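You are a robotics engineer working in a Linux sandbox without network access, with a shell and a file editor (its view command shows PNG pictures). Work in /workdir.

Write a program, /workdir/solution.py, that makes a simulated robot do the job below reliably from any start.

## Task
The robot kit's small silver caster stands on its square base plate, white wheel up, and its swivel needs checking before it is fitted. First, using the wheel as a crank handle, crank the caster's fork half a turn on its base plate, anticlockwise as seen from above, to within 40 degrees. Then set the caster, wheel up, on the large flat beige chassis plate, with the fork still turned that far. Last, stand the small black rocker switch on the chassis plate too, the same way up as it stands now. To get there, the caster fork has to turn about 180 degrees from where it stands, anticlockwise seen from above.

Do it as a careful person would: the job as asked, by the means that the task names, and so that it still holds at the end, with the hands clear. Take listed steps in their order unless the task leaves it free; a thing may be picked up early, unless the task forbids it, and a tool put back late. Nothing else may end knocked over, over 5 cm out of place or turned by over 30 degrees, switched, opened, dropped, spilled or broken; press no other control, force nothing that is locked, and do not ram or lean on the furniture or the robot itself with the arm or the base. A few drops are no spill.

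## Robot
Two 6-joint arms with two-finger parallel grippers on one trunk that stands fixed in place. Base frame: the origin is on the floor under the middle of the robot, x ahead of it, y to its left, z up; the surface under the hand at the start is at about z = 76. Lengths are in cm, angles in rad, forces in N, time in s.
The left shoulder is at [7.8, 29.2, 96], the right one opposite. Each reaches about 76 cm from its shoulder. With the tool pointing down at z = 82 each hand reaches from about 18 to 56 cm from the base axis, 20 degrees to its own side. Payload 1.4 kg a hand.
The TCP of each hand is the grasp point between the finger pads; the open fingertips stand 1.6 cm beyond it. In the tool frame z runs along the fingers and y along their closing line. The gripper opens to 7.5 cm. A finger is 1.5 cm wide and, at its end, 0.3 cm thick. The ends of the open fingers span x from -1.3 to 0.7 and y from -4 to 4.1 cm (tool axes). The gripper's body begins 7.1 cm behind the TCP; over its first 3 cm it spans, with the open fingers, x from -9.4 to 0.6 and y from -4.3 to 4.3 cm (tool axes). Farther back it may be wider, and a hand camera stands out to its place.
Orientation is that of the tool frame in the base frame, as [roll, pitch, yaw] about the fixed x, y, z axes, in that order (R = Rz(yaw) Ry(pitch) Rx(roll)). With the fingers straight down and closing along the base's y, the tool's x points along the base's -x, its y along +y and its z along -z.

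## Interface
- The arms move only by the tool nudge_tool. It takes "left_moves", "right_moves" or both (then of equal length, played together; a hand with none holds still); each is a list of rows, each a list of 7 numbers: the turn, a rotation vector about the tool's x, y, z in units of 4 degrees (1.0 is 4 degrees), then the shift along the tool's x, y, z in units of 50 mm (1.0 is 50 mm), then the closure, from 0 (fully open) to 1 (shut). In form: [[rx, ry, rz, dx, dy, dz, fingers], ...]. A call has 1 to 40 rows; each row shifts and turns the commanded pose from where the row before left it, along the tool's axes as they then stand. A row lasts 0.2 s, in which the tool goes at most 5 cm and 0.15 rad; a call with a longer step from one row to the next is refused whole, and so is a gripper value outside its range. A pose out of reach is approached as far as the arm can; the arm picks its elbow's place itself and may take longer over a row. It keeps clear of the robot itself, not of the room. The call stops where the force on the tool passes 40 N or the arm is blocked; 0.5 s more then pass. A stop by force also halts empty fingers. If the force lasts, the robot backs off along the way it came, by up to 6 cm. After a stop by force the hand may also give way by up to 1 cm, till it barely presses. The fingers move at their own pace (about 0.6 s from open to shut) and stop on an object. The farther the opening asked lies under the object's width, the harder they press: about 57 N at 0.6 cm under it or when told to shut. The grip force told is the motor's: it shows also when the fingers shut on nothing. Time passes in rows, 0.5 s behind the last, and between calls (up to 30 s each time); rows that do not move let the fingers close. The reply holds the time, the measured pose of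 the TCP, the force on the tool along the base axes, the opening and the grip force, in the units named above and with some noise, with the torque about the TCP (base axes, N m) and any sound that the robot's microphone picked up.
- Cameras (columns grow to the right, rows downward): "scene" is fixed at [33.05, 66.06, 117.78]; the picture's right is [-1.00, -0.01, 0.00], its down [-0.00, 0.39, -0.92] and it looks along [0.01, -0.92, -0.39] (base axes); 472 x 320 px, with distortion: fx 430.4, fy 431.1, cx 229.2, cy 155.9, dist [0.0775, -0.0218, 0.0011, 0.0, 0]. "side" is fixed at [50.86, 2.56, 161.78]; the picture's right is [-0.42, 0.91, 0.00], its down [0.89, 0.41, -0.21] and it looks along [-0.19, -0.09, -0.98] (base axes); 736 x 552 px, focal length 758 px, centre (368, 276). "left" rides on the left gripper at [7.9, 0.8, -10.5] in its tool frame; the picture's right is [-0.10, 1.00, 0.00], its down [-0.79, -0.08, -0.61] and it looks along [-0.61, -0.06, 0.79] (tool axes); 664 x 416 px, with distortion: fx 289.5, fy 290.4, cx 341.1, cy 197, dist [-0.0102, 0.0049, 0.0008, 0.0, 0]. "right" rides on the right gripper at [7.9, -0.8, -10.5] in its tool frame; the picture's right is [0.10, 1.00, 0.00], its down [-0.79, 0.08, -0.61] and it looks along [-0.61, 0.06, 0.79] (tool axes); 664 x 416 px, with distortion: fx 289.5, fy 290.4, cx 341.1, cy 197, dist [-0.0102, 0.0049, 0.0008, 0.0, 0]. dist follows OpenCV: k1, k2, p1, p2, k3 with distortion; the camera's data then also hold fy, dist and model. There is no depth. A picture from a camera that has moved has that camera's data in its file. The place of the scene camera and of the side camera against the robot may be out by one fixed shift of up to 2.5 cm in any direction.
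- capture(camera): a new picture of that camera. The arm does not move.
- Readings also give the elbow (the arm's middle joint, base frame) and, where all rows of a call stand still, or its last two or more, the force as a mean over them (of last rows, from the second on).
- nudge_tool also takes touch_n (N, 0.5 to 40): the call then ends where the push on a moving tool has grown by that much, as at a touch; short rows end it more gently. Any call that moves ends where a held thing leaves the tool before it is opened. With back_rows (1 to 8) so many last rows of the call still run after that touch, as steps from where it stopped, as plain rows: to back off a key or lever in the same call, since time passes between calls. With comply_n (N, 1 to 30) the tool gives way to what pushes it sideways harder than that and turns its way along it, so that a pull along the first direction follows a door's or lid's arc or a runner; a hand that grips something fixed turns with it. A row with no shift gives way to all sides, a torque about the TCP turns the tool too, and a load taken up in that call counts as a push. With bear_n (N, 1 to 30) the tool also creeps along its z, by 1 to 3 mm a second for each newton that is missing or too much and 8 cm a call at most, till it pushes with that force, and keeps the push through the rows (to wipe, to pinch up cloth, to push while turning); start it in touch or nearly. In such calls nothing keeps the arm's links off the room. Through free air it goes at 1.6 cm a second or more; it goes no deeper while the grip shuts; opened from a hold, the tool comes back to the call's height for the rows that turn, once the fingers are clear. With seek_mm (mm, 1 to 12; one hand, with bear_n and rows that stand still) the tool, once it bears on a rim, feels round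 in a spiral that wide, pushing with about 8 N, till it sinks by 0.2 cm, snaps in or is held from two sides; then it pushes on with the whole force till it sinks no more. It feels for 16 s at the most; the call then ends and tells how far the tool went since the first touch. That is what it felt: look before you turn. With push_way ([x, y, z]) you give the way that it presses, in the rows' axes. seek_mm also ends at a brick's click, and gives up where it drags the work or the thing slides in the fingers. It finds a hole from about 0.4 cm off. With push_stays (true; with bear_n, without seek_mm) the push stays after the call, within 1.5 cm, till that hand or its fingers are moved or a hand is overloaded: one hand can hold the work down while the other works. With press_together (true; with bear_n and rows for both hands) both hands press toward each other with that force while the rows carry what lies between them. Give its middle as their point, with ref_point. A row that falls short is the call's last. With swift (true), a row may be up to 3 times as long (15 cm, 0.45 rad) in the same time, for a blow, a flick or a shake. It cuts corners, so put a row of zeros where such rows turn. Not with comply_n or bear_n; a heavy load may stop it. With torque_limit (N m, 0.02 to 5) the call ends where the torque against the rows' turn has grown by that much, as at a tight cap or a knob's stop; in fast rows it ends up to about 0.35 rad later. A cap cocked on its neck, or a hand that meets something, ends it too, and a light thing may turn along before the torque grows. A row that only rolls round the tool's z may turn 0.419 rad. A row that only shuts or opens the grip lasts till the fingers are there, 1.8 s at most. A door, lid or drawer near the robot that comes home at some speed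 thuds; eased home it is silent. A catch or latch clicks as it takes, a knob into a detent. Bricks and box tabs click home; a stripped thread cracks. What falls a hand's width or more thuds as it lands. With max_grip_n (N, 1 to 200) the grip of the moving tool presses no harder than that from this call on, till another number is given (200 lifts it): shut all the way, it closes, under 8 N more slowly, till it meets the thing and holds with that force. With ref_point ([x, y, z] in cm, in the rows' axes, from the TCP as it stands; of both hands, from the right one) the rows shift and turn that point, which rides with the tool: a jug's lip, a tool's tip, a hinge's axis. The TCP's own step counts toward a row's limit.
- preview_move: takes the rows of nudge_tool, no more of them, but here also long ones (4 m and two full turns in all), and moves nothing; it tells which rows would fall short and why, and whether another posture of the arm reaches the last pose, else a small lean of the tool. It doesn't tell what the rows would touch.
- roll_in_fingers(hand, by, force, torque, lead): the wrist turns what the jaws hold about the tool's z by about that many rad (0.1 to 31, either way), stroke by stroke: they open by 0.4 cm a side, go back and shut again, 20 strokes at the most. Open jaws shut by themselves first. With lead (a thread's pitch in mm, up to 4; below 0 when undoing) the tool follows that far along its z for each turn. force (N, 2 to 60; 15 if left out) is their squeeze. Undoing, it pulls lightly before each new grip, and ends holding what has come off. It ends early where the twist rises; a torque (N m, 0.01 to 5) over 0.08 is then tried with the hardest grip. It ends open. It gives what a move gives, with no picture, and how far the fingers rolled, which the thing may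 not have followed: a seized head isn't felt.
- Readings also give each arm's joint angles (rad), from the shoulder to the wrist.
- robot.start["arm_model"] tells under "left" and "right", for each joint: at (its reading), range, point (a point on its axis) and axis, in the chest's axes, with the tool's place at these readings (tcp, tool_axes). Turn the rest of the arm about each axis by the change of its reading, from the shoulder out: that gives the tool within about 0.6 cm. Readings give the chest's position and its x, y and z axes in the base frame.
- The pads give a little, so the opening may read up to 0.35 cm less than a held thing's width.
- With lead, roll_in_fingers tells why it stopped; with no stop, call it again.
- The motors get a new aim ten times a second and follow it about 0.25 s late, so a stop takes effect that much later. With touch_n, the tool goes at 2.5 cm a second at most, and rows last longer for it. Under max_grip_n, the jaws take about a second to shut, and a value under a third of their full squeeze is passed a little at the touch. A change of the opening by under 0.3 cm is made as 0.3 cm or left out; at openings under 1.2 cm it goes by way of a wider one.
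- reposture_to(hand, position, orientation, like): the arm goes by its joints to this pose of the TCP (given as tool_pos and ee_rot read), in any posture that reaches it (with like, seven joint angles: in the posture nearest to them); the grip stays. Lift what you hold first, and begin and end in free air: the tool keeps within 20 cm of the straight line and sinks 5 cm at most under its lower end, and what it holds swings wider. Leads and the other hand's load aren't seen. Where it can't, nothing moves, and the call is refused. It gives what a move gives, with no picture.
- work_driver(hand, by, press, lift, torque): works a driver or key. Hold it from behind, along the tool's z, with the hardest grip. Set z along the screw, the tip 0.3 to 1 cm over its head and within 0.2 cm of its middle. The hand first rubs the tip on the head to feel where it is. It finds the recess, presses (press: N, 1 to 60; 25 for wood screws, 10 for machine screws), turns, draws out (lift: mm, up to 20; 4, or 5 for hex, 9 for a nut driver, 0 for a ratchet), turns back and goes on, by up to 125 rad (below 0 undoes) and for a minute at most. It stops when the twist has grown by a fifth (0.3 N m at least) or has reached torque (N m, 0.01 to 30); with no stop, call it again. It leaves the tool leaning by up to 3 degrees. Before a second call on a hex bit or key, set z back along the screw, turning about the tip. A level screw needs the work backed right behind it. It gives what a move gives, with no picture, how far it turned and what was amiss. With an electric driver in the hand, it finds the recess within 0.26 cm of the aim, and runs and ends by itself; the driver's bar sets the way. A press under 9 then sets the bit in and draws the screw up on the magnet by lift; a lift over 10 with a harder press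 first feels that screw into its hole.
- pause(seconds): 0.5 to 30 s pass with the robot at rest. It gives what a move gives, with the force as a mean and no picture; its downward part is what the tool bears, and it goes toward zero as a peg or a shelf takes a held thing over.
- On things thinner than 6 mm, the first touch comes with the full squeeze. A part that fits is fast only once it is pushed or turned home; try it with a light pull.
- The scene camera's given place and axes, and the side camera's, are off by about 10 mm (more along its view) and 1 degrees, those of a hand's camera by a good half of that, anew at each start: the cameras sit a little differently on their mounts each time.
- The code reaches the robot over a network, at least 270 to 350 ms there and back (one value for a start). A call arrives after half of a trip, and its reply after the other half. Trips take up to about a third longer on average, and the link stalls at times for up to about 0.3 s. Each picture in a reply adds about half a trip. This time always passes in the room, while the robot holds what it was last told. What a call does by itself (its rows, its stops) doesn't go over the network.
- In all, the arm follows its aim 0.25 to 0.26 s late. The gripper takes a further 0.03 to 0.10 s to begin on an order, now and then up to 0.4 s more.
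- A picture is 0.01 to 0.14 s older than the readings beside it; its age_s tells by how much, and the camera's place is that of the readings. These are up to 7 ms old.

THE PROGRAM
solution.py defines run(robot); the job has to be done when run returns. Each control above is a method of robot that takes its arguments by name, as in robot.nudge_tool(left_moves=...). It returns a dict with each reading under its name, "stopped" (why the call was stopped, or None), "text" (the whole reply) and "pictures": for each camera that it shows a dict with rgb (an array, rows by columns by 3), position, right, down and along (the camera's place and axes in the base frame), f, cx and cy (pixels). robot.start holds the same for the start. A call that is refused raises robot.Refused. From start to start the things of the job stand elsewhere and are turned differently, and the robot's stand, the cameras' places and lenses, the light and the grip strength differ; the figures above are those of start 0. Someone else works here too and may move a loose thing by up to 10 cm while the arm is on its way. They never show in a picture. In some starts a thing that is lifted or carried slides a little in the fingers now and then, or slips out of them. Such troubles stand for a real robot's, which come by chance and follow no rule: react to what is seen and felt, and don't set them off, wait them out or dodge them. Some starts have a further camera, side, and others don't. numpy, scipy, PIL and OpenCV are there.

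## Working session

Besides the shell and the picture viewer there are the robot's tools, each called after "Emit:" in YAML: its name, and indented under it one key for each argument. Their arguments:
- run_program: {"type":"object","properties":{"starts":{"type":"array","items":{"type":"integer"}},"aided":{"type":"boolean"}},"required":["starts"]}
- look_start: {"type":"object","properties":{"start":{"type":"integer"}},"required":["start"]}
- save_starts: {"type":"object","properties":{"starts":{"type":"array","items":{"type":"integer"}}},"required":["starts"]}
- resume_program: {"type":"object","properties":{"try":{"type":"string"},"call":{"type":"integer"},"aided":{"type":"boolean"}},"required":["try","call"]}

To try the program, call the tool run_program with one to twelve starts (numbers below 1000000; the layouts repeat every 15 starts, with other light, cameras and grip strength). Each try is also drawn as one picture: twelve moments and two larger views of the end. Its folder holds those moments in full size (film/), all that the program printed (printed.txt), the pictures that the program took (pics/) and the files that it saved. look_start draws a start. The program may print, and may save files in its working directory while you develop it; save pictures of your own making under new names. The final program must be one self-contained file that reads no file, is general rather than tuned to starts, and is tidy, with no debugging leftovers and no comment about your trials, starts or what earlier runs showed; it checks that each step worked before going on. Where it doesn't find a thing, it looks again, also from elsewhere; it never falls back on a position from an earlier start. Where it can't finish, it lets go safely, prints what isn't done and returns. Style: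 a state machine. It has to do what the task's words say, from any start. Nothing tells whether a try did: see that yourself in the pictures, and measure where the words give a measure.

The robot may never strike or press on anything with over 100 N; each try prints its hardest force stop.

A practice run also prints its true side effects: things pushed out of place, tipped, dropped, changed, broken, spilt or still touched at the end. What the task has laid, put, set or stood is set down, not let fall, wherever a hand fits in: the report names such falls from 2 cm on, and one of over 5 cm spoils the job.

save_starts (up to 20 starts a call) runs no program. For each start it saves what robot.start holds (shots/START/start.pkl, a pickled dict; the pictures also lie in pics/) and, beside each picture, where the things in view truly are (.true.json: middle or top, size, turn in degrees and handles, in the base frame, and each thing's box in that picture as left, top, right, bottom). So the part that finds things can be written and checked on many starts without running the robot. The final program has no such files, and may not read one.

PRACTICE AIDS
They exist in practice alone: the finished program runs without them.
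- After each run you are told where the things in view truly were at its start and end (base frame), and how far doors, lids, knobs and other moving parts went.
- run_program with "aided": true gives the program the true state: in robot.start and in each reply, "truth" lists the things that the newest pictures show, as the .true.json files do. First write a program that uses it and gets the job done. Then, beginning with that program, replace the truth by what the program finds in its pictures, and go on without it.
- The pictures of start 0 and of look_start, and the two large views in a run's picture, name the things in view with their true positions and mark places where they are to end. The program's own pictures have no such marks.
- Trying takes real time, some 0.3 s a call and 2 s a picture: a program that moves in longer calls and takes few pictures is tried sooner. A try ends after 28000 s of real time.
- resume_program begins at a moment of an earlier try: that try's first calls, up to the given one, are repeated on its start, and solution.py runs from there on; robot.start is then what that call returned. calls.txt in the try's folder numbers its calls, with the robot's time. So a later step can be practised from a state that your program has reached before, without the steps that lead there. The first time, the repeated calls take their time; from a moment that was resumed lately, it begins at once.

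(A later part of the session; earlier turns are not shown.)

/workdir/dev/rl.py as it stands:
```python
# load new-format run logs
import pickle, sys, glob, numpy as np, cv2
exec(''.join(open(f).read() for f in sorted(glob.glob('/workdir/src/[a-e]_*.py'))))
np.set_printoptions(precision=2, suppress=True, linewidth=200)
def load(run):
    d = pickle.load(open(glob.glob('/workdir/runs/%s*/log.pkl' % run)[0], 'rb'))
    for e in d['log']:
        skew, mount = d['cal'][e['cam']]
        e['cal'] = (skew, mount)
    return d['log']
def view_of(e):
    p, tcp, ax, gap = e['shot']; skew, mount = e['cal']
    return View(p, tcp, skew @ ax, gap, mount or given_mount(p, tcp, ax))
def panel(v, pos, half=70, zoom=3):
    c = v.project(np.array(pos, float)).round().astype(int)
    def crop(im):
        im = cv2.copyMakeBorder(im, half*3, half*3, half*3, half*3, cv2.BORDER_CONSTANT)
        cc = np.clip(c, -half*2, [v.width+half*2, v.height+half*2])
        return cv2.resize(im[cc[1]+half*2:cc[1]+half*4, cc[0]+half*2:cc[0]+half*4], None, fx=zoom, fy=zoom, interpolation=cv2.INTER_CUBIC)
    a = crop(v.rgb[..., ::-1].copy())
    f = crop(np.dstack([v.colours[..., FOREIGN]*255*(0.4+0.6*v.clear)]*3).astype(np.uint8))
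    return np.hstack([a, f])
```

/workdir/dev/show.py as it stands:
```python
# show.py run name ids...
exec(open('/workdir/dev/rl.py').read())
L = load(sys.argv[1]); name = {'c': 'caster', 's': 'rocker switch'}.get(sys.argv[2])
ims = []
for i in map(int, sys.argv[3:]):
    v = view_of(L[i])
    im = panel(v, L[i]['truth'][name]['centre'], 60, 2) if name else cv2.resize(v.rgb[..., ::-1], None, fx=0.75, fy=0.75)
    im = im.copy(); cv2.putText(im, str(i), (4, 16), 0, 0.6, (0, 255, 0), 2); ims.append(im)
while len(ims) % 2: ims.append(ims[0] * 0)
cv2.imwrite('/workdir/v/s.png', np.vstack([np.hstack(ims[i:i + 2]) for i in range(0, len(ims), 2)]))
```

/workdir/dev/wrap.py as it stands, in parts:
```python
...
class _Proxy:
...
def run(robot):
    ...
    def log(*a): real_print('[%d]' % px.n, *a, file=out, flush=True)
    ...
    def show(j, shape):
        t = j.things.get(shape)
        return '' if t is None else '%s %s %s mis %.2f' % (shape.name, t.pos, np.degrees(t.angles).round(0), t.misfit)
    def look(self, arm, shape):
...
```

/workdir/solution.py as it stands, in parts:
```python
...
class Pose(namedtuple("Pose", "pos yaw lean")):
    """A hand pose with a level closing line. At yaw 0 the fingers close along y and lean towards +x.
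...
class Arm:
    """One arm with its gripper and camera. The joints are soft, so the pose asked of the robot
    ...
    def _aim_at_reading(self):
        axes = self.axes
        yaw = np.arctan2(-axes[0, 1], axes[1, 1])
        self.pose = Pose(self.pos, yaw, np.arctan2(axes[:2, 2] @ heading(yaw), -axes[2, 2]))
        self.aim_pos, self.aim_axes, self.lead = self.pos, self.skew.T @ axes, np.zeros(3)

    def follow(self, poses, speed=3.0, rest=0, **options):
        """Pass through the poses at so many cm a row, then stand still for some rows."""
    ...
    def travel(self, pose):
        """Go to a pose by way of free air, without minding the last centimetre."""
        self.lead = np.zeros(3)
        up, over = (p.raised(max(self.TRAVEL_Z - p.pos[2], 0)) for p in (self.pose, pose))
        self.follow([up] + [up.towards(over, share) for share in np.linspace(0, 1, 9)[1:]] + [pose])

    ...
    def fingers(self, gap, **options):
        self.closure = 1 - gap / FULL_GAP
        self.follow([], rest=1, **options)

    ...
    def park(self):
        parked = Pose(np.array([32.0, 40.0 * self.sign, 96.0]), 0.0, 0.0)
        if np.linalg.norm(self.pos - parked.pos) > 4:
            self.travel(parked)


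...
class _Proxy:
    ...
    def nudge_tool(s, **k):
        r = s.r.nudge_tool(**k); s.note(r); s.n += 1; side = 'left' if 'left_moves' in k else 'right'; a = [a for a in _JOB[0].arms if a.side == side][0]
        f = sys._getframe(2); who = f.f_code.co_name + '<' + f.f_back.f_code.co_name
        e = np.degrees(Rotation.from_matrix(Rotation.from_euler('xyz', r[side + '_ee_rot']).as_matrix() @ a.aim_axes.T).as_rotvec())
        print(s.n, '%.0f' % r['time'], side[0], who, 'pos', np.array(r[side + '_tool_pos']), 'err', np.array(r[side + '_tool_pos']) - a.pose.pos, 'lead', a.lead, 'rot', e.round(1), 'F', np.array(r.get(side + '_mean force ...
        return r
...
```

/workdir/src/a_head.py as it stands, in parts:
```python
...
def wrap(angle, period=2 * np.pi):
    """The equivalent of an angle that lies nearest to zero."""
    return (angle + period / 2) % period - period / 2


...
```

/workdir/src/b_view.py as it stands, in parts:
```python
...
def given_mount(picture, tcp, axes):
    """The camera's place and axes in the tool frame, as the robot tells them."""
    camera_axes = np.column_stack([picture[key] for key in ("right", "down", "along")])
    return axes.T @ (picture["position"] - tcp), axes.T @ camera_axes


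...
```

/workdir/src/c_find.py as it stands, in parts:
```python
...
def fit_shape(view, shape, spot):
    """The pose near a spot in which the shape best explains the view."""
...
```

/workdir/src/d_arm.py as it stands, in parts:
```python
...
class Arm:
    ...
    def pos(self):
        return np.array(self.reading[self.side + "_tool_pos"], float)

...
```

```bash
cd /workdir; head -60 runs/011_start52/log.txt | cut -c1-220
```

```text
[0] SURVEY
[20]    plate 7 (array([ 48.5, -21. ]), 238) [0.66 1.  ] | true ([48.8, -21.4], -122.0)
[20]    survey caster [59.53 21.13 76.25] [111.  48.] mis 0.04 switch [42.21 12.46 76.06] [47.] mis 0.03 (array([ 48.5, -21. ]), 238) [[0.03999999910593033], [0.029999999329447746]] skew [ 4.1  3.4 -2.7] [-2.  -0.2  2. ]
[20] MAKE_ROOM
[20]    grasp left caster turn 180 lean 20 width 1.9
[26]    look 8 l z84.6 caster [60.87 21.23 76.61] [123.  43.] mis 0.06 swivel 0 | true  c[60.5, 20.8, 76.1] y44 t0 r[41.9, 12.7, 76.7] y50 t0 f-0
[29]    look 9 l z84.6 caster [60.72 21.63 77.2 ] [125.  42.] mis 0.06 swivel 2 | true  c[60.5, 20.8, 76.1] y44 t0 r[41.9, 12.7, 76.7] y50 t0 f-0
[35]    look 10 l z83.0 caster [60.54 21.76 77.27] [125.  44.] mis 0.06 swivel 1 | true  c[60.5, 20.8, 76.1] y44 t0 r[41.9, 12.7, 76.7] y50 t0 f-0
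[40]   setback: the fingers closed to 0.00 cm on the caster
[46] MAKE_ROOM
[46]    grasp left caster turn 180 lean 20 width 1.9
[49]    look 11 l z85.2 caster [61.56 21.09 77.14] [118.  66.] mis 0.06 swivel -28 | true  c[61.4, 20.2, 76.1] y70 t0 r[41.9, 12.7, 76.7] y50 t0 f-28
[54]    look 12 l z82.9 caster [61.72 21.   77.15] [123.  65.] mis 0.09 swivel -22 | true  c[61.4, 20.2, 76.1] y70 t0 r[41.9, 12.7, 76.7] y50 t0 f-28
[60]   setback: the fingers closed to 0.00 cm on the caster
[66] MAKE_ROOM
[66]    grasp left caster turn 180 lean 20 width 1.9
[69]    look 13 l z85.2 caster [63.79 19.5  76.95] [171. 100.] mis 0.07 swivel -9 | true  c[63.3, 19.0, 76.1] y102 t0 r[41.9, 12.7, 76.7] y50 t0 f-7
[69]   setback: the caster has been moved
[69] MAKE_ROOM
[69]    grasp left caster turn 180 lean 25 width 1.9
[73]    look 14 l z85.0 caster [63.79 18.71 76.9 ] [171.  97.] mis 0.04 swivel -7 | true  c[63.3, 19.0, 76.1] y102 t0 r[41.9, 12.7, 76.7] y50 t0 f-7
[77]    look 15 l z82.5 caster [63.79 18.71 76.9 ] [171.  97.] mis 0.04 swivel -7 | true  c[63.3, 19.0, 76.1] y102 t0 r[41.9, 12.7, 76.7] y50 t0 f-7
[77]   setback: the caster does not stand where it was
[78] SURVEY
[97]    plate 23 (array([ 48.5, -21. ]), 238) [0.59 1.  ] | true ([48.8, -21.4], -122.0)
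[97]    survey caster [63.75 16.5  76.4 ] [161. 101.] mis 0.03 switch [42.47 11.93 76.02] [48.] mis 0.03 (array([ 48.5, -21. ]), 238) [[0.029999999329447746], [0.029999999329447746]] skew [ 4.1  3.4 -2.7] [-2.  -0.2  2. 
[97] MAKE_ROOM
[97]    grasp left caster turn 180 lean 25 width 1.9
[102]    look 24 l z84.4 caster [63.91 18.51 76.91] [171.  96.] mis 0.05 swivel -6 | true  c[63.3, 19.0, 76.1] y102 t0 r[41.9, 12.7, 76.7] y50 t0 f-7
[105]    look 25 l z84.2 caster [63.92 18.91 77.09] [169.  98.] mis 0.04 swivel -9 | true  c[63.3, 19.0, 76.1] y102 t0 r[41.9, 12.7, 76.7] y50 t0 f-7
[109]    look 26 l z82.5 caster [63.92 18.91 77.09] [169.  98.] mis 0.04 swivel -9 | true  c[63.3, 19.0, 76.1] y102 t0 r[41.9, 12.7, 76.7] y50 t0 f-7
[109]   setback: the caster does not stand where it was
[109] SURVEY
[128]    plate 34 (array([ 48.75, -21.  ]), 238) [0.68 1.  ] | true ([48.8, -21.4], -122.0)
[128]    survey caster [62.07 19.25 76.24] [162. 102.] mis 0.04 switch [42.46 11.94 75.93] [48.] mis 0.03 (array([ 48.75, -21.  ]), 238) [[0.03999999910593033], [0.029999999329447746]] skew [ 4.1  3.4 -2.7] [-2.  -0.2  2
[128] MAKE_ROOM
[128]    grasp left caster turn 180 lean 20 width 1.9
[133]    look 35 l z84.5 caster [63.69 18.72 76.91] [172.  97.] mis 0.04 swivel -5 | true  c[63.3, 19.0, 76.1] y102 t0 r[41.9, 12.7, 76.7] y50 t0 f-7
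[136]    look 36 l z85.0 caster [64.   18.72 76.8 ] [168.  97.] mis 0.03 swivel -10 | true  c[63.3, 19.0, 76.1] y102 t0 r[41.9, 12.7, 76.7] y50 t0 f-7
[139]    look 37 l z82.5 caster [63.93 18.77 76.92] [171.  96.] mis 0.03 swivel -5 | true  c[63.3, 19.0, 76.1] y102 t0 r[41.9, 12.7, 76.7] y50 t0 f-7
[144]    gripped [62.05 19.   80.09] 1.84 | true  c[63.5, 19.1, 76.2] y104 t3 r[41.9, 12.7, 76.7] y50 t0 f-4
[179]    look 38 l z84.6 caster [42.05 -8.38 76.93] [172. 101.] mis 0.03 swivel -9 | true  c[42.8, -6.3, 76.1] y102 t0 r[41.9, 12.7, 76.7] y50 t0 f-1
[179] CRANK
[179]    grasp left caster turn 90 lean 10 width 2.4
[184]    look 39 l z85.0 caster [42.05 -8.1  76.52] [175. 102.] mis 0.04 swivel -7 | true  c[42.8, -6.3, 76.1] y102 t0 r[41.9, 12.7, 76.7] y50 t0 f-1
[187]    look 40 l z82.4 caster [42.04 -8.18 76.44] [176. 101.] mis 0.04 swivel -5 | true  c[42.8, -6.3, 76.1] y102 t0 r[41.9, 12.7, 76.7] y50 t0 f-1
[192]    gripped [40.46 -7.79 79.37] 2.41 | true  c[42.6, -6.3, 76.1] y102 t0 r[41.9, 12.7, 76.7] y50 t0 f2
[203]    look 41 l z83.5 caster [42.29 -8.57 76.44] [251.  98.] mis 0.04 swivel 73 | true  c[42.7, -6.5, 76.1] y99 t0 r[41.9, 12.7, 76.7] y50 t0 f76
[203]   the fork has turned 73 degrees
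[203] CRANK
[203]    grasp right caster turn 90 lean 0 width 2.4
[208]    look 42 r z84.6 caster [42.58 -6.13 76.05] [253.  99.] mis 0.05 swivel 73 | true  c[42.7, -6.5, 76.1] y99 t0 r[41.9, 12.7, 76.7] y50 t0 f76
[211]    look 43 r z84.1 caster [42.54 -6.17 75.99] [254.  99.] mis 0.04 swivel 75 | true  c[42.7, -6.5, 76.1] y99 t0 r[41.9, 12.7, 76.7] y50 t0 f76
[214]    look 44 r z81.8 caster [42.63 -6.13 75.98] [253.  98.] mis 0.04 swivel 75 | true  c[42.7, -6.5, 76.1] y99 t0 r[41.9, 12.7, 76.7] y50 t0 f76
[220]    gripped [42.19 -7.53 79.2 ] 2.41 | true  c[42.7, -6.4, 76.1] y98 t0 r[41.9, 12.7, 76.7] y50 t0 f82
[231]    look 45 r z83.1 caster [42.3  -6.22 76.04] [309.  98.] mis 0.05 swivel 130 | true  c[42.7, -6.4, 76.1] y98 t0 r[41.9, 12.7, 76.7] y50 t0 f132
[231]   the fork has turned 130 degrees
[231] CRANK
[231]    grasp right caster turn 90 lean 0 width 2.4
[234]    look 46 r z84.3 caster [42.29 -6.25 76.16] [308.  99.] mis 0.04 swivel 129 | true  c[42.7, -6.4, 76.1] y98 t0 r[41.9, 12.7, 76.7] y50 t0 f132
```

```bash
cd /workdir; awk '$1>=21 && $1<=62' runs/011_start52/moves.txt | cut -c1-200; python - <<'E'
exec(open('/workdir/dev/rl.py').read())
L = load('011_start52')
for cam in ('left','right'):
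    e=[e for e in L if e['cam']==cam][0]; p,tcp,ax,gap=e['shot']
    print(cam, e['cal'][1][0]-given_mount(p,tcp,ax)[0])
E
python dev/show.py 011_start52 c 8 10 12 15 26 37
```

```text
21 47 r travel<park pos [ 31.91 -39.77  95.68] err [-0.09  0.23 -0.32] lead [0. 0. 0.] rot [-0.2 -0.3 -0.3] F [-2.   1.5 -0.9] gap 4.5  c[60.5, 20.8, 76.1] y44 t0 r[41.9, 12.7, 76.7] y50 t0 f-0  
22 49 l fingers<grasp pos [32.05 39.94 95.97] err [ 0.05 -0.06 -0.03] lead [0. 0. 0.] rot [ 0.4 -0.1  0.1] F [-2.94 -1.55 -1.48] gap 4.1  c[60.5, 20.8, 76.1] y44 t0 r[41.9, 12.7, 76.7] y50 t0 f-0  
23 53 l travel<grasp pos [58.62 24.51 85.19] err [ 0.42 -0.07  0.92] lead [0. 0. 0.] rot [-0.  -1.2 -0.1] F [3.3 0.6 3.3] gap 4.1  c[60.5, 20.8, 76.1] y44 t0 r[41.9, 12.7, 76.7] y50 t0 f-0  
24 54 l steer<grasp pos [57.87 24.58 83.47] err [-0.33  0.   -0.8 ] lead [-0.3   0.05 -0.64] rot [ 0.1  0.3 -0. ] F [ 5.2 -0.3  1.5] gap 4.1  c[60.5, 20.8, 76.1] y44 t0 r[41.9, 12.7, 76.7] y50 t0 f-0 
25 55 l steer<grasp pos [58.4  24.58 84.58] err [0.2  0.   0.31] lead [-0.04  0.04  0.  ] rot [ 0.  -0.7  0.1] F [-7.9 -0.2  0.6] gap 4.1  c[60.5, 20.8, 76.1] y44 t0 r[41.9, 12.7, 76.7] y50 t0 f-0  
27 58 l steer<grasp pos [58.44 24.51 84.19] err [-0.09  0.05 -0.26] lead [-0.18  0.04 -0.21] rot [-0.2 -0.1 -0.3] F [-9.5 -0.2 -0.5] gap 4.1  c[60.5, 20.8, 76.1] y44 t0 r[41.9, 12.7, 76.7] y50 t0 f-0 
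28 59 l steer<grasp pos [58.78 24.4  84.62] err [-0.09  0.06 -0.01] lead [-0.11  0.   -0.03] rot [-0.  -0.  -0.1] F [5.7 1.3 0.6] gap 4.1  c[60.5, 20.8, 76.1] y44 t0 r[41.9, 12.7, 76.7] y50 t0 f-0  
30 61 l steer<grasp pos [59.16 24.21 84.58] err [0.17 0.07 0.85] lead [-0.05 -0.04 -0.03] rot [-0.3 -0.8 -0.3] F [0.8 0.8 1.2] gap 4.1  c[60.5, 20.8, 76.1] y44 t0 r[41.9, 12.7, 76.7] y50 t0 f-0  
31 62 l steer<grasp pos [59.27 23.82 83.07] err [ 0.16 -0.12  0.24] lead [-0.17 -0.09 -0.62] rot [-0.2 -0.6 -0.3] F [ 4.5 -0.7  1.3] gap 4.1  c[60.5, 20.8, 76.1] y44 t0 r[41.9, 12.7, 76.7] y50 t0 f-0 
32 63 l steer<grasp pos [58.98 23.88 82.43] err [-0.13 -0.06 -0.4 ] lead [-0.3   0.01 -0.82] rot [-0.1 -0.  -0.2] F [1.1 0.1 0.3] gap 4.1  c[60.5, 20.8, 76.1] y44 t0 r[41.9, 12.7, 76.7] y50 t0 f-0  
33 64 l steer<grasp pos [58.95 23.94 82.56] err [-0.16 -0.   -0.27] lead [-0.19  0.06 -0.5 ] rot [-0.2  0.  -0.3] F [-6.9  0.5  0.6] gap 4.1  c[60.5, 20.8, 76.1] y44 t0 r[41.9, 12.7, 76.7] y50 t0 f-0 
34 65 l steer<grasp pos [59.22 23.92 83.04] err [ 0.11 -0.02  0.21] lead [-0.06  0.06 -0.29] rot [-0.2 -0.4 -0.3] F [-8.   0.5 -0.1] gap 4.1  c[60.5, 20.8, 76.1] y44 t0 r[41.9, 12.7, 76.7] y50 t0 f-0 
36 67 l steer<grasp pos [59.23 23.81 82.1 ] err [0.01 0.06 0.05] lead [-0.14  0.07 -0.44] rot [-0.1 -0.  -0.3] F [-7.5  0.3  0.7] gap 4.1  c[60.5, 20.8, 76.1] y44 t0 r[41.9, 12.7, 76.7] y50 t0 f-0  
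37 68 l steer<grasp pos [59.62 23.7  81.46] err [0.3  0.15 0.19] lead [-0.15  0.03 -0.47] rot [-0.2 -0.6 -0. ] F [7.  0.1 0.9] gap 4.1  c[60.5, 20.8, 76.1] y44 t0 r[41.9, 12.7, 76.7] y50 t0 f-0  
38 69 l steer<grasp pos [59.44 23.39 80.42] err [ 0.01  0.03 -0.07] lead [-0.36 -0.07 -0.61] rot [-0.2 -0.6  0.1] F [4.5 0.3 2.2] gap 4.1  c[60.5, 20.8, 76.1] y44 t0 r[41.9, 12.7, 76.7] y50 t0 f-0  
39 72 l fingers<grasp pos [59.37 23.32 80.25] err [-0.06 -0.04 -0.24] lead [-0.36 -0.07 -0.61] rot [-0.3 -0.5  0. ] F [-0.63  0.38  0.72] gap 0.0  c[61.4, 20.2, 76.1] y70 t0 r[41.9, 12.7, 76.7] y50 t0
40 74 l grasp<grasp pos [59.36 23.31 80.25] err [-0.07 -0.05 -0.24] lead [-0.36 -0.07 -0.61] rot [-0.3 -0.5  0. ] F [-1.52  0.56  0.73] gap 0.0  c[61.4, 20.2, 76.1] y70 t0 r[41.9, 12.7, 76.7] y50 t0 f
41 74 l relax<let_go pos [59.54 23.35 80.65] err [0.18 0.04 0.4 ] lead [0. 0. 0.] rot [-0.3 -0.7 -0. ] F [-8.5  0.3  0.1] gap 0.0  c[61.4, 20.2, 76.1] y70 t0 r[41.9, 12.7, 76.7] y50 t0 f-28  
42 76 l fingers<let_go pos [59.64 23.34 80.68] err [0.28 0.03 0.43] lead [0. 0. 0.] rot [-0.3 -0.8 -0. ] F [ 0.17 -0.07  0.71] gap 2.59  c[61.4, 20.2, 76.1] y70 t0 r[41.9, 12.7, 76.7] y50 t0 f-28  
43 77 l steer<let_go pos [59.08 23.52 80.2 ] err [-0.11 -0.03 -0.85] lead [-0.2  -0.02 -0.3 ] rot [-0.2  0.4  0.1] F [ 6.2 -0.8 -1.6] gap 2.59  c[61.4, 20.2, 76.1] y70 t0 r[41.9, 12.7, 76.7] y50 t0 f-
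44 78 l steer<let_go pos [58.63 23.7  81.05] err [-0.4  -0.09 -0.8 ] lead [-0.12 -0.    0.29] rot [-0.1  1.   0.1] F [-7.6 -0.4 -2. ] gap 2.59  c[61.4, 20.2, 76.1] y70 t0 r[41.9, 12.7, 76.7] y50 t0 f-
45 79 l steer<let_go pos [58.76 23.94 82.47] err [-0.1  -0.09 -0.18] lead [0.16 0.06 0.85] rot [-0.1  1.   0.1] F [-2.  -0.3 -2. ] gap 2.59  c[61.4, 20.2, 76.1] y70 t0 r[41.9, 12.7, 76.7] y50 t0 f-28 
46 81 l steer<let_go pos [58.5  24.86 84.97] err [ 0.14  0.12 -0.08] lead [0.23 0.12 0.98] rot [0.2 1.3 0.2] F [ 1.5 -1.1 -2.9] gap 2.59  c[61.4, 20.2, 76.1] y70 t0 r[41.9, 12.7, 76.7] y50 t0 f-28  
47 82 l fingers<grasp pos [58.5  24.84 84.97] err [ 0.14  0.1  -0.08] lead [0.23 0.12 0.98] rot [0.2 1.3 0.2] F [ 0.93 -0.17 -1.96] gap 4.1  c[61.4, 20.2, 76.1] y70 t0 r[41.9, 12.7, 76.7] y50 t0 f-28 
48 83 l steer<grasp pos [58.49 24.86 85.23] err [ 0.06  0.07 -0.06] lead [0.14 0.06 1.04] rot [0.2 1.3 0.2] F [ 1.5  0.4 -3.7] gap 4.1  c[61.4, 20.2, 76.1] y70 t0 r[41.9, 12.7, 76.7] y50 t0 f-28  
50 85 l steer<grasp pos [59.23 24.61 85.97] err [0.2  0.22 1.52] lead [0.09 0.01 1.08] rot [ 0.1 -0.7  0.8] F [-8.7  0.3 -1.4] gap 4.1  c[61.4, 20.2, 76.1] y70 t0 r[41.9, 12.7, 76.7] y50 t0 f-28  
51 87 l steer<grasp pos [59.88 24.13 84.41] err [0.24 0.15 0.8 ] lead [-0.04 -0.15  0.02] rot [ 0.3 -1.   0.7] F [5.  0.1 2.6] gap 4.1  c[61.4, 20.2, 76.1] y70 t0 r[41.9, 12.7, 76.7] y50 t0 f-28  
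52 88 l steer<grasp pos [60.12 23.55 82.49] err [-0.12 -0.03 -0.27] lead [-0.21 -0.25 -0.55] rot [ 0.1 -0.4  0.7] F [-9.1  0.7  0.3] gap 4.1  c[61.4, 20.2, 76.1] y70 t0 r[41.9, 12.7, 76.7] y50 t0 f-28
53 89 l steer<grasp pos [60.38 23.56 82.9 ] err [ 0.14 -0.02  0.14] lead [-0.12 -0.23 -0.32] rot [ 0.  -0.9  0.7] F [-10.7   0.4  -0.1] gap 4.1  c[61.4, 20.2, 76.1] y70 t0 r[41.9, 12.7, 76.7] y50 t0 f
55 91 l steer<grasp pos [60.4  23.34 82.23] err [ 0.05 -0.    0.06] lead [-0.21 -0.22 -0.41] rot [-0.1 -0.7 -0.1] F [0.1 0.3 1.9] gap 4.1  c[61.4, 20.2, 76.1] y70 t0 r[41.9, 12.7, 76.7] y50 t0 f-28  
56 92 l steer<grasp pos [60.54 22.93 81.65] err [ 0.09 -0.18  0.08] lead [-0.25 -0.21 -0.46] rot [-0.2 -0.8 -0.1] F [7.7 0.6 0.4] gap 4.1  c[61.4, 20.2, 76.1] y70 t0 r[41.9, 12.7, 76.7] y50 t0 f-28  
57 93 l steer<grasp pos [60.36 22.77 80.8 ] err [-0.2  -0.1  -0.17] lead [-0.31 -0.09 -0.51] rot [-0.1 -0.3 -0.1] F [-14.    1.6  -0.1] gap 4.1  c[61.4, 20.2, 76.1] y70 t0 r[41.9, 12.7, 76.7] y50 t0 f
58 95 l steer<grasp pos [60.73 22.74 80.45] err [0.07 0.11 0.08] lead [-0.18 -0.02 -0.39] rot [-0.1 -0.6 -0. ] F [4.2 0.5 0.9] gap 4.1  c[61.4, 20.2, 76.1] y70 t0 r[41.9, 12.7, 76.7] y50 t0 f-28  
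59 97 l fingers<grasp pos [60.67 22.69 80.46] err [0.01 0.06 0.09] lead [-0.18 -0.02 -0.39] rot [-0.1 -0.5 -0.1] F [-6.48  0.88  0.56] gap 0.0  c[63.3, 19.0, 76.1] y102 t0 r[41.9, 12.7, 76.7] y50 t0 f
60 99 l grasp<grasp pos [60.67 22.68 80.46] err [0.01 0.05 0.09] lead [-0.18 -0.02 -0.39] rot [-0.1 -0.5 -0.1] F [-6.22  0.5   0.89] gap 0.0  c[63.3, 19.0, 76.1] y102 t0 r[41.9, 12.7, 76.7] y50 t0 f-7
61 100 l relax<let_go pos [60.93 22.67 80.87] err [ 0.26 -0.01  0.41] lead [0. 0. 0.] rot [-0.1 -0.6 -0. ] F [-7.4  1.2 -0.1] gap 0.0  c[63.3, 19.0, 76.1] y102 t0 r[41.9, 12.7, 76.7] y50 t0 f-7  
62 101 l fingers<let_go pos [60.95 22.72 80.88] err [0.28 0.04 0.42] lead [0. 0. 0.] rot [-0.2 -0.7 -0. ] F [-9.23  0.74  0.02] gap 2.59  c[63.3, 19.0, 76.1] y102 t0 r[41.9, 12.7, 76.7] y50 t0 f-7  
left [ 0.66 -0.12  0.28]
right [-0.31 -0.2   0.31]
```

View /workdir/v/s.png

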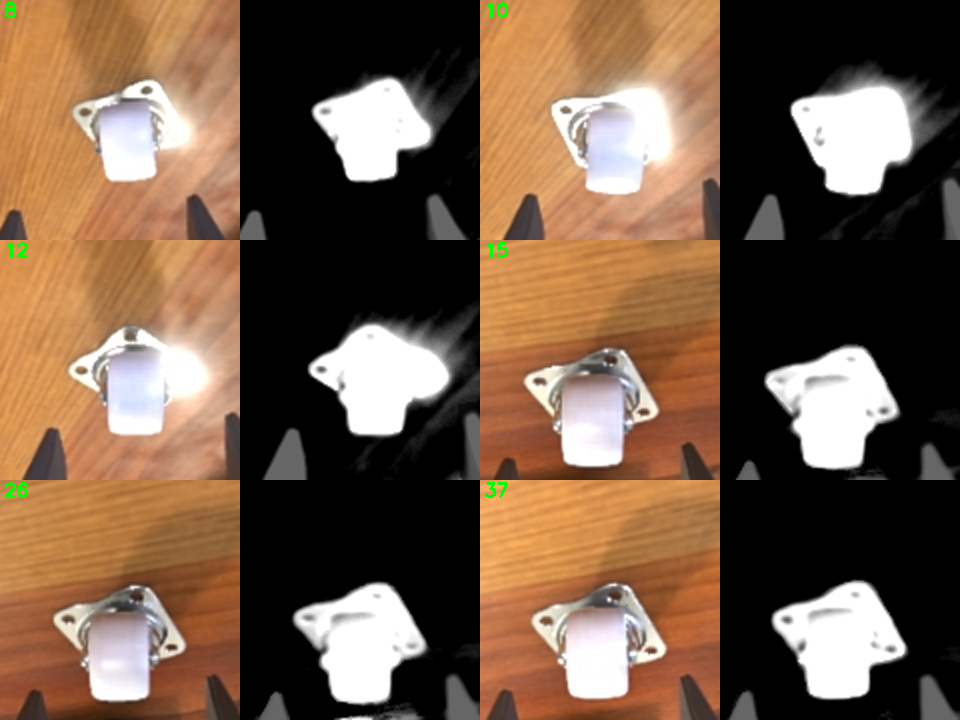

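```bash
cd /workdir; cat src/[a-d]_*.py > solution.py; cat >> solution.py <<'E'
def run(robot):
    np.set_printoptions(precision=2, suppress=True, linewidth=200)
    a = Arm(robot, "right"); l = Arm(robot, "left"); l.park()
    def show(tag):
        r = a.reading
        print(tag, 't', r['time'], 'pos', a.pos, 'aim', a.aim_pos, 'rot', r['right_ee_rot'], 'F', r['right_wrist_force'], 'q', r['right_joint angles'], '| stopped', r['stopped'], '| keys', [k for k in r if not k.startswith(('left', 'right'))], '|', [x for x in r['text'].split('\n') if not x.startswith(('left_', 'right_', 'chest', 'time'))])
    def go(p, **k):
        try: a.follow([p], **k)
        except Setback as e: print('SB', e)
    a.travel(Pose(np.array([44., -20, 90]), 0., 0.)); show('a')
    go(Pose(np.array([64., -20, 90]), 0., 0.), speed=1.0); show('out')
    a.fingers(5); show('still')
    a.reading = robot.nudge_tool(right_moves=[[0,0,0,0.4,0,0,0.3]]*5); show('back10')
    a.reading = robot.reposture_to(hand='right', position=[44,-20,90], orientation=[np.pi,0,np.pi]); show('repost')
    a._aim_at_reading()
    go(Pose(np.array([44., -20, 90]), 2.8, 0.)); show('roll')
    a.fingers(5); show('still')
    a.reading = robot.nudge_tool(right_moves=[[0,0,1.0,0,0,0,0.3]]*10); show('back40deg')
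E
```

```text
(no output)
```

Emit:
run_program:
  starts: [49]
  aided: true

```text
start 49: the program ran to its end; ended at 21 s after 9 calls; force stops 0; side effects: none; picture: runs/012_start49/film.png
truly, at the start (base frame, cm): caster fork middle [42.2, 5.9, 76.7], turned to -0.0 degrees (shut 0.0, open 360.0); caster middle [42.3, 6.0, 76.1], turned 171.0 degrees; chassis plate middle [44.6, -20.4, 76.1], turned 105.0 degrees; rocker switch middle [48.1, 0.5, 76.7], turned 136.0 degrees; caster wheel middle [41.6, 4.6, 78.0], turned to 0.0 degrees (shut 0.0, open 360.0); rocker middle [48.1, 0.5, 77.5], turned to 11.0 degrees (shut 11.0, open -11.0); wire offcut middle [63.8, -13.2, 77.5], turned -104.0 degrees; wire offcut middle [65.0, -13.5, 77.5], turned -92.0 degrees; steel parts dish middle [65.0, -13.5, 78.1], turned -90.0 degrees; wire offcut middle [66.2, -13.8, 77.5], turned -80.0 degrees; red lead middle [64.7, 50.8, 77.1]
truly, at the end (base frame, cm): caster fork middle [42.2, 5.9, 76.7], turned to -0.0 degrees (shut 0.0, open 360.0); caster middle [42.3, 6.0, 76.1], turned 171.0 degrees; chassis plate middle [44.6, -20.4, 76.1], turned 105.0 degrees; rocker switch middle [48.1, 0.5, 76.7], turned 136.0 degrees; wire offcut middle [63.8, -13.2, 77.5], turned -104.0 degrees; rocker middle [48.1, 0.5, 77.5], turned to 11.0 degrees (shut 11.0, open -11.0); wire offcut middle [65.0, -13.5, 77.5], turned -92.0 degrees; steel parts dish middle [65.0, -13.5, 78.1], turned -90.0 degrees; wire offcut middle [66.2, -13.8, 77.5], turned -80.0 degrees; caster wheel middle [41.6, 4.6, 78.0], turned to 0.0 degrees (shut 0.0, open 360.0); soldering tile middle [66.5, -31.5, 76.3], turned -88.0 degrees; cross screwdriver middle [70.0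, -0.5, 77.5], turned -4.0 degrees; solder reel middle [67.2, -42.6, 77.3], turned -90.0 degrees; test key middle [65.6, 5.6, 78.3], slid to -0.0 (shut 0.0, open 0.3); run key middle [79.0, -16.7, 81.3], slid to -0.0 (shut 0.0, open 0.3); speed dial middle [80.2, -12.5, 81.8], turned to -120.0 degrees (shut -120.0, open 120.0)
truly, parts that move: caster fork turns from 0 (shut) to 360 (open) degrees: -0 at the start, -0 to -0 on the way, -0 at the end; caster wheel turns from 0 (shut) to 360 (open) degrees: 0 at the start, 0 to 0 on the way, 0 at the end; rocker turns from 11 (shut) to -11 (open) degrees: 11 at the start, 11 to 11 on the way, 11 at the end; test key slides from 0 (shut) to 3 (open) mm: -0 at the start, -0 to -0 on the way, -0 at the end; run key slides from 0 (shut) to 3 (open) mm: -0 at the start, -0 to -0 on the way, -0 at the end; speed dial turns from -120 (shut) to 120 (open) degrees: -120 at the start, -120 to -120 on the way, -120 at the end
0.  90.] rot [3.11, 0.148, 3.136] F [-17.7, -2.8, -6.1] q [0.204, 1.044, 0.0, 0.559, 1.388, 1.571, 0.206] | stopped None | keys ['stopped', 'text', 'time', 'chest position', 'chest axes', 'truth', 'pictures'] | ['right hand out of reach, approached as far as the arm can: row 8 (row 8: joint 4 at its end (1 is at the shoulder); short by 1.1 cm and 0.0 rad)', "right joints allow a turn about the tool's z of: [1.92, -2.269]"]
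still t 9.1 pos [ 54.17 -19.11  89.78] aim [ 64. -20.  90.] rot [3.107, 0.159, 3.137] F [-14.4, -2.8, -6.5] q [0.204, 1.063, 0.0, 0.536, 1.381, 1.571, 0.206] | stopped None | keys ['stopped', 'text', 'time', 'chest position', 'chest axes', 'truth', 'pictures'] | ["right joints allow a turn about the tool's z of: [1.92, -2.269]"]
back10 t 10.9 pos [ 40.77 -20.31  89.79] aim [ 64. -20.  90.] rot [3.14, -0.002, 3.14] F [7.8, 1.6, 1.0] q [0.241, 0.541, 0.0, 1.461, 1.14, 1.569, 0.243] | stopped None | keys ['stopped', 'text', 'time', 'chest position', 'chest axes', 'truth', 'pictures'] | ["right joints allow a turn about the tool's z of: [1.745, -2.443]"]
repost t 12.0 pos [ 43.84 -19.85  90.14] aim [ 64. -20.  90.] rot [3.139, 0.004, 3.14] F [-10.3, -1.6, -1.3] q [0.236, 0.663, 0.0, 1.253, 1.222, 1.569, 0.237] | stopped None | keys ['stopped', 'text', 'time', 'chest position', 'chest axes', 'truth', 'pictures'] | []
roll t 17.4 pos [ 44.04 -19.91  89.38] aim [ 44. -20.  90.] rot [3.126, 0.011, -0.737] F [4.3, 1.8, -0.3] q [0.358, 0.438, 0.0, 1.632, 1.091, 1.569, -2.047] | stopped None | keys ['stopped', 'text', 'time', 'chest position', 'chest axes', 'truth', 'pictures'] | ['right hand out of reach, approached as far as the arm can: row 23 (row 23: joint 6 at its end (1 is at the shoulder); short by 0.2 cm and 0.07 rad)', "right joints allow a turn about the tool's z of: [4.189, 0.0]"]
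still t 18.4 pos [ 44.03 -19.91  89.38] aim [ 44. -20.  90.] rot [3.126, 0.011, -0.737] F [4.0, 1.4, 0.0] q [0.358, 0.438, 0.0, 1.632, 1.091, 1.569, -2.047] | stopped None | keys ['stopped', 'text', 'time', 'chest position', 'chest axes', 'truth', 'pictures'] | ["right joints allow a turn about the tool's z of: [4.189, 0.0]"]
back40deg t 21.2 pos [ 43.95 -20.07  89.97] aim [ 44. -20.  90.] rot [-3.139, -0.004, -1.421] F [-4.8, -2.4, -1.0] q [0.367, 0.524, 0.0, 1.484, 1.134, 1.574, -1.354] | stopped None | keys ['stopped', 'text', 'time', 'chest position', 'chest axes', 'truth', 'pictures'] | ["right joints allow a turn about the tool's z of: [3.491, -0.698]"]
```

```bash
cd /workdir
cat > dev/t_look.py <<'E'
exec(open('/workdir/dev/rl.py').read())
import os, re
rng = np.random.default_rng(0)
rows = []
for run in sorted(glob.glob('/workdir/runs/%s*/log.pkl' % sys.argv[1])):
    name = run.split('/')[-2]; L = load(name)
    for line in open(run.replace('log.pkl', 'log.txt')):
        m = re.search(r'look (\d+) (.) z(\S+) (caster|switch)', line)
        if not m: continue
        i = int(m[1]); e = L[i]; shape = Caster if m[4] == 'caster' else Switch
        if len(sys.argv) > 2 and sys.argv[2] != m[4][0]: continue
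        t = e['truth']['caster' if shape is Caster else 'rocker switch']; v = view_of(e)
        c = np.array(t['centre']); lev = c[2] - (0.1 if shape is Caster else 0.7)
        s = fit_shape(v, shape, np.array([c[0] + rng.normal() * .3, c[1] + rng.normal() * .3, lev]))
        if shape is Caster:
            f = e['truth']['caster fork']['now']; w = np.array(e['truth']['caster wheel']['centre']) - c
            err = np.degrees([wrap(s.angles[0] - np.arctan2(w[1], w[0])), wrap(s.angles[1] - np.radians(t['yaw']), np.pi)])
        else: err = np.degrees([wrap(s.angles[0] - np.radians(t['yaw']), np.pi), 0])
        rows.append((shape is Caster, lev > 76.15, s.misfit, s.pos[2] - lev, *err))
        if s.misfit > 0.085 or np.abs(err).max() > 9: print(name, i, m[4], 'plate' if lev > 76.15 else '', 'mis %.2f' % s.misfit, 'd', s.pos - (c[0], c[1], lev), 'ang', err.round(0), 'tilt', t.get('tilt'))
R = np.array(rows)
for k in (1, 0):
    for p in (0, 1):
        r = R[(R[:, 0] == k) & (R[:, 1] == p)]
        if len(r): print('caster' if k else 'switch', 'plate' if p else 'bench', len(r), 'mis', np.percentile(r[:, 2], [50, 90, 100]), 'dz', np.percentile(r[:, 3], [5, 50, 95]), 'ang', np.percentile(np.abs(r[:, 4:]), [50, 95], axis=0).T.ravel())
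E
time python dev/t_look.py 01[01]
```

```text
010_start45 9 caster  mis 0.36 d [-0.26  0.56 -0.07] ang [ 8. 54.] tilt 0
010_start45 33 caster plate mis 0.09 d [-0.01  0.55  0.02] ang [-5. -1.] tilt 0
010_start45 41 switch plate mis 0.21 d [ 0.2  -0.1  -0.66] ang [0. 0.] tilt 0
010_start45 50 switch plate mis 0.13 d [-0.01 -0.17 -0.19] ang [-7.  0.] tilt 0
011_start46 23 caster plate mis 0.20 d [ 0.32  0.18 -0.15] ang [ 1. -0.] tilt 0
011_start46 27 switch plate mis 0.09 d [ 0.6   0.3  -0.68] ang [1. 0.] tilt 0
011_start46 28 switch plate mis 0.30 d [ 1.28  0.29 -1.18] ang [-8.  0.] tilt 0
011_start46 37 switch plate mis 0.10 d [ 0.86 -0.04 -1.01] ang [-4.  0.] tilt 0
011_start47 35 switch plate mis 0.13 d [ 0.39 -0.16 -0.48] ang [-4.  0.] tilt 0
011_start47 36 switch plate mis 0.13 d [-0.14  0.01  0.08] ang [-2.  0.] tilt 0
011_start48 28 switch plate mis 0.10 d [ 0.63  0.01 -0.57] ang [-1.  0.] tilt 0
011_start48 29 switch plate mis 0.10 d [ 0.28 -0.1  -0.48] ang [-3.  0.] tilt 0
011_start50 28 switch plate mis 0.10 d [ 0.57  0.33 -0.32] ang [-0.  0.] tilt 0
011_start51 26 switch  mis 0.10 d [-0.3   0.98 -0.48] ang [2. 0.] tilt 0
011_start51 29 switch plate mis 0.75 d [-1.85 -2.64  0.65] ang [-74.   0.] tilt 0
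011_start51 30 switch plate mis 0.11 d [ 0.02  0.14 -0.09] ang [0. 0.] tilt 0
011_start52 12 caster  mis 0.09 d [0.28 0.91 1.25] ang [ 9. -6.] tilt 0
011_start52 15 caster  mis 0.33 d [-0.03 -0.28  1.46] ang [158.  -6.] tilt 0
011_start52 26 caster  mis 0.35 d [-0.31  0.04  1.75] ang [158.  -8.] tilt 0
011_start52 61 switch plate mis 0.09 d [ 0.24  0.17 -0.81] ang [-2.  0.] tilt 0
caster bench 134 mis [0.04 0.05 0.36] dz [-0.29  0.08  1.12] ang [2.36 7.63 1.03 4.43]
caster plate 15 mis [0.04 0.09 0.2 ] dz [-0.42  0.    0.17] ang [2.28 5.67 0.57 2.64]
switch bench 25 mis [0.03 0.04 0.1 ] dz [-0.46 -0.1   0.21] ang [1.75 3.9  0.   0.  ]
switch plate 15 mis [0.1  0.26 0.75] dz [-1.06 -0.48  0.25] ang [ 1.94 27.78  0.    0.  ]
real	1m17.328s
user	2m9.309s
sys	0m0.332s
```

```bash
cd /workdir; cat > dev/show2.py <<'E'
# show2.py c|s run:id ...
exec(open('/workdir/dev/rl.py').read())
name = {'c': 'caster', 's': 'rocker switch'}.get(sys.argv[1]); ims = []; C = {}
for a in sys.argv[2:]:
    r, i = a.split(':'); r = r.replace('/', '_start'); i = int(i)
    L = C[r] = C.get(r) or load(r); v = view_of(L[i])
    im = panel(v, L[i]['truth'][name]['centre'], 50, 2) if name else cv2.resize(v.rgb[..., ::-1], None, fx=0.6, fy=0.6)
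    im = im.copy(); cv2.putText(im, a, (4, 14), 0, 0.45, (0, 255, 0), 1); ims.append(im)
while len(ims) % 3: ims.append(ims[0] * 0)
cv2.imwrite('/workdir/v/s.png', np.vstack([np.hstack(ims[i:i + 3]) for i in range(0, len(ims), 3)]))
E
python dev/show2.py s 011/46:27 011/46:28 011/46:37 011/47:35 011/47:36 011/48:28 011/50:28 011/51:26 011/51:29 011/51:30 011/52:61 011/46:23; grep -A12 'grasp left switch' runs/011_start51/log.txt | cut -c1-200
```

```text
[190]    grasp left switch turn 0 lean 25 width 1.05
[195]    look 25 l z82.8 switch [46.75  6.34 75.42] [-69.] mis 0.04  | true  c[47.4, -13.5, 76.4] y31 t0 r[47.1, 5.7, 76.7] y-70 t0 f175
[198]    look 26 l z80.0 switch [46.79  6.75 75.58] [-68.] mis 0.10  | true  c[47.4, -13.5, 76.4] y31 t0 r[47.1, 5.7, 76.7] y-70 t0 f175
[209]    gripped [46.58  7.07 77.71] 0.97 | true  c[47.4, -13.5, 76.4] y31 t0 r[46.9, 5.6, 76.7] y-69 t1 f175
[221]    plate 27 (array([ 47.5, -11. ]), 84) [0.53 0.76] | true ([47.3, -11.9], 83.0)
[225]    plate 28 (array([ 47.75, -11.  ]), 84) [0.54 0.75] | true ([47.3, -11.9], 83.0)
[245]    look 29 l z83.0 switch [48.91 -6.06 75.8 ] [-55.] mis 0.17  | true  c[47.4, -13.6, 76.4] y31 t0 r[48.7, -7.0, 77.0] y-54 t0 f175
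[245]    plate 29 (array([ 47.75, -11.  ]), 84) [0.65 0.85] | true ([47.4, -11.9], 83.0)
[245] CHECK
[248]    look 30 r z85.3 switch [48.67 -6.78 76.41] [-54.] mis 0.11  | true  c[47.4, -13.6, 76.4] y31 t0 r[48.7, -7.0, 77.0] y-54 t0 f175
[248]    plate 30 (array([ 47.5 , -11.75]), 82) [0.62 0.76] | true ([47.4, -11.9], 83.0)
[250]    look 31 r z85.5 caster [ 47.32 -13.63  76.26] [283.  31.] mis 0.04 swivel 183 | true  c[47.4, -13.6, 76.4] y31 t0 r[48.7, -7.0, 77.0] y-54 t0 f175
[250]    plate 31 (array([ 47.5 , -11.75]), 82) [0.54 0.73] | true ([47.4, -11.9], 83.0)
```

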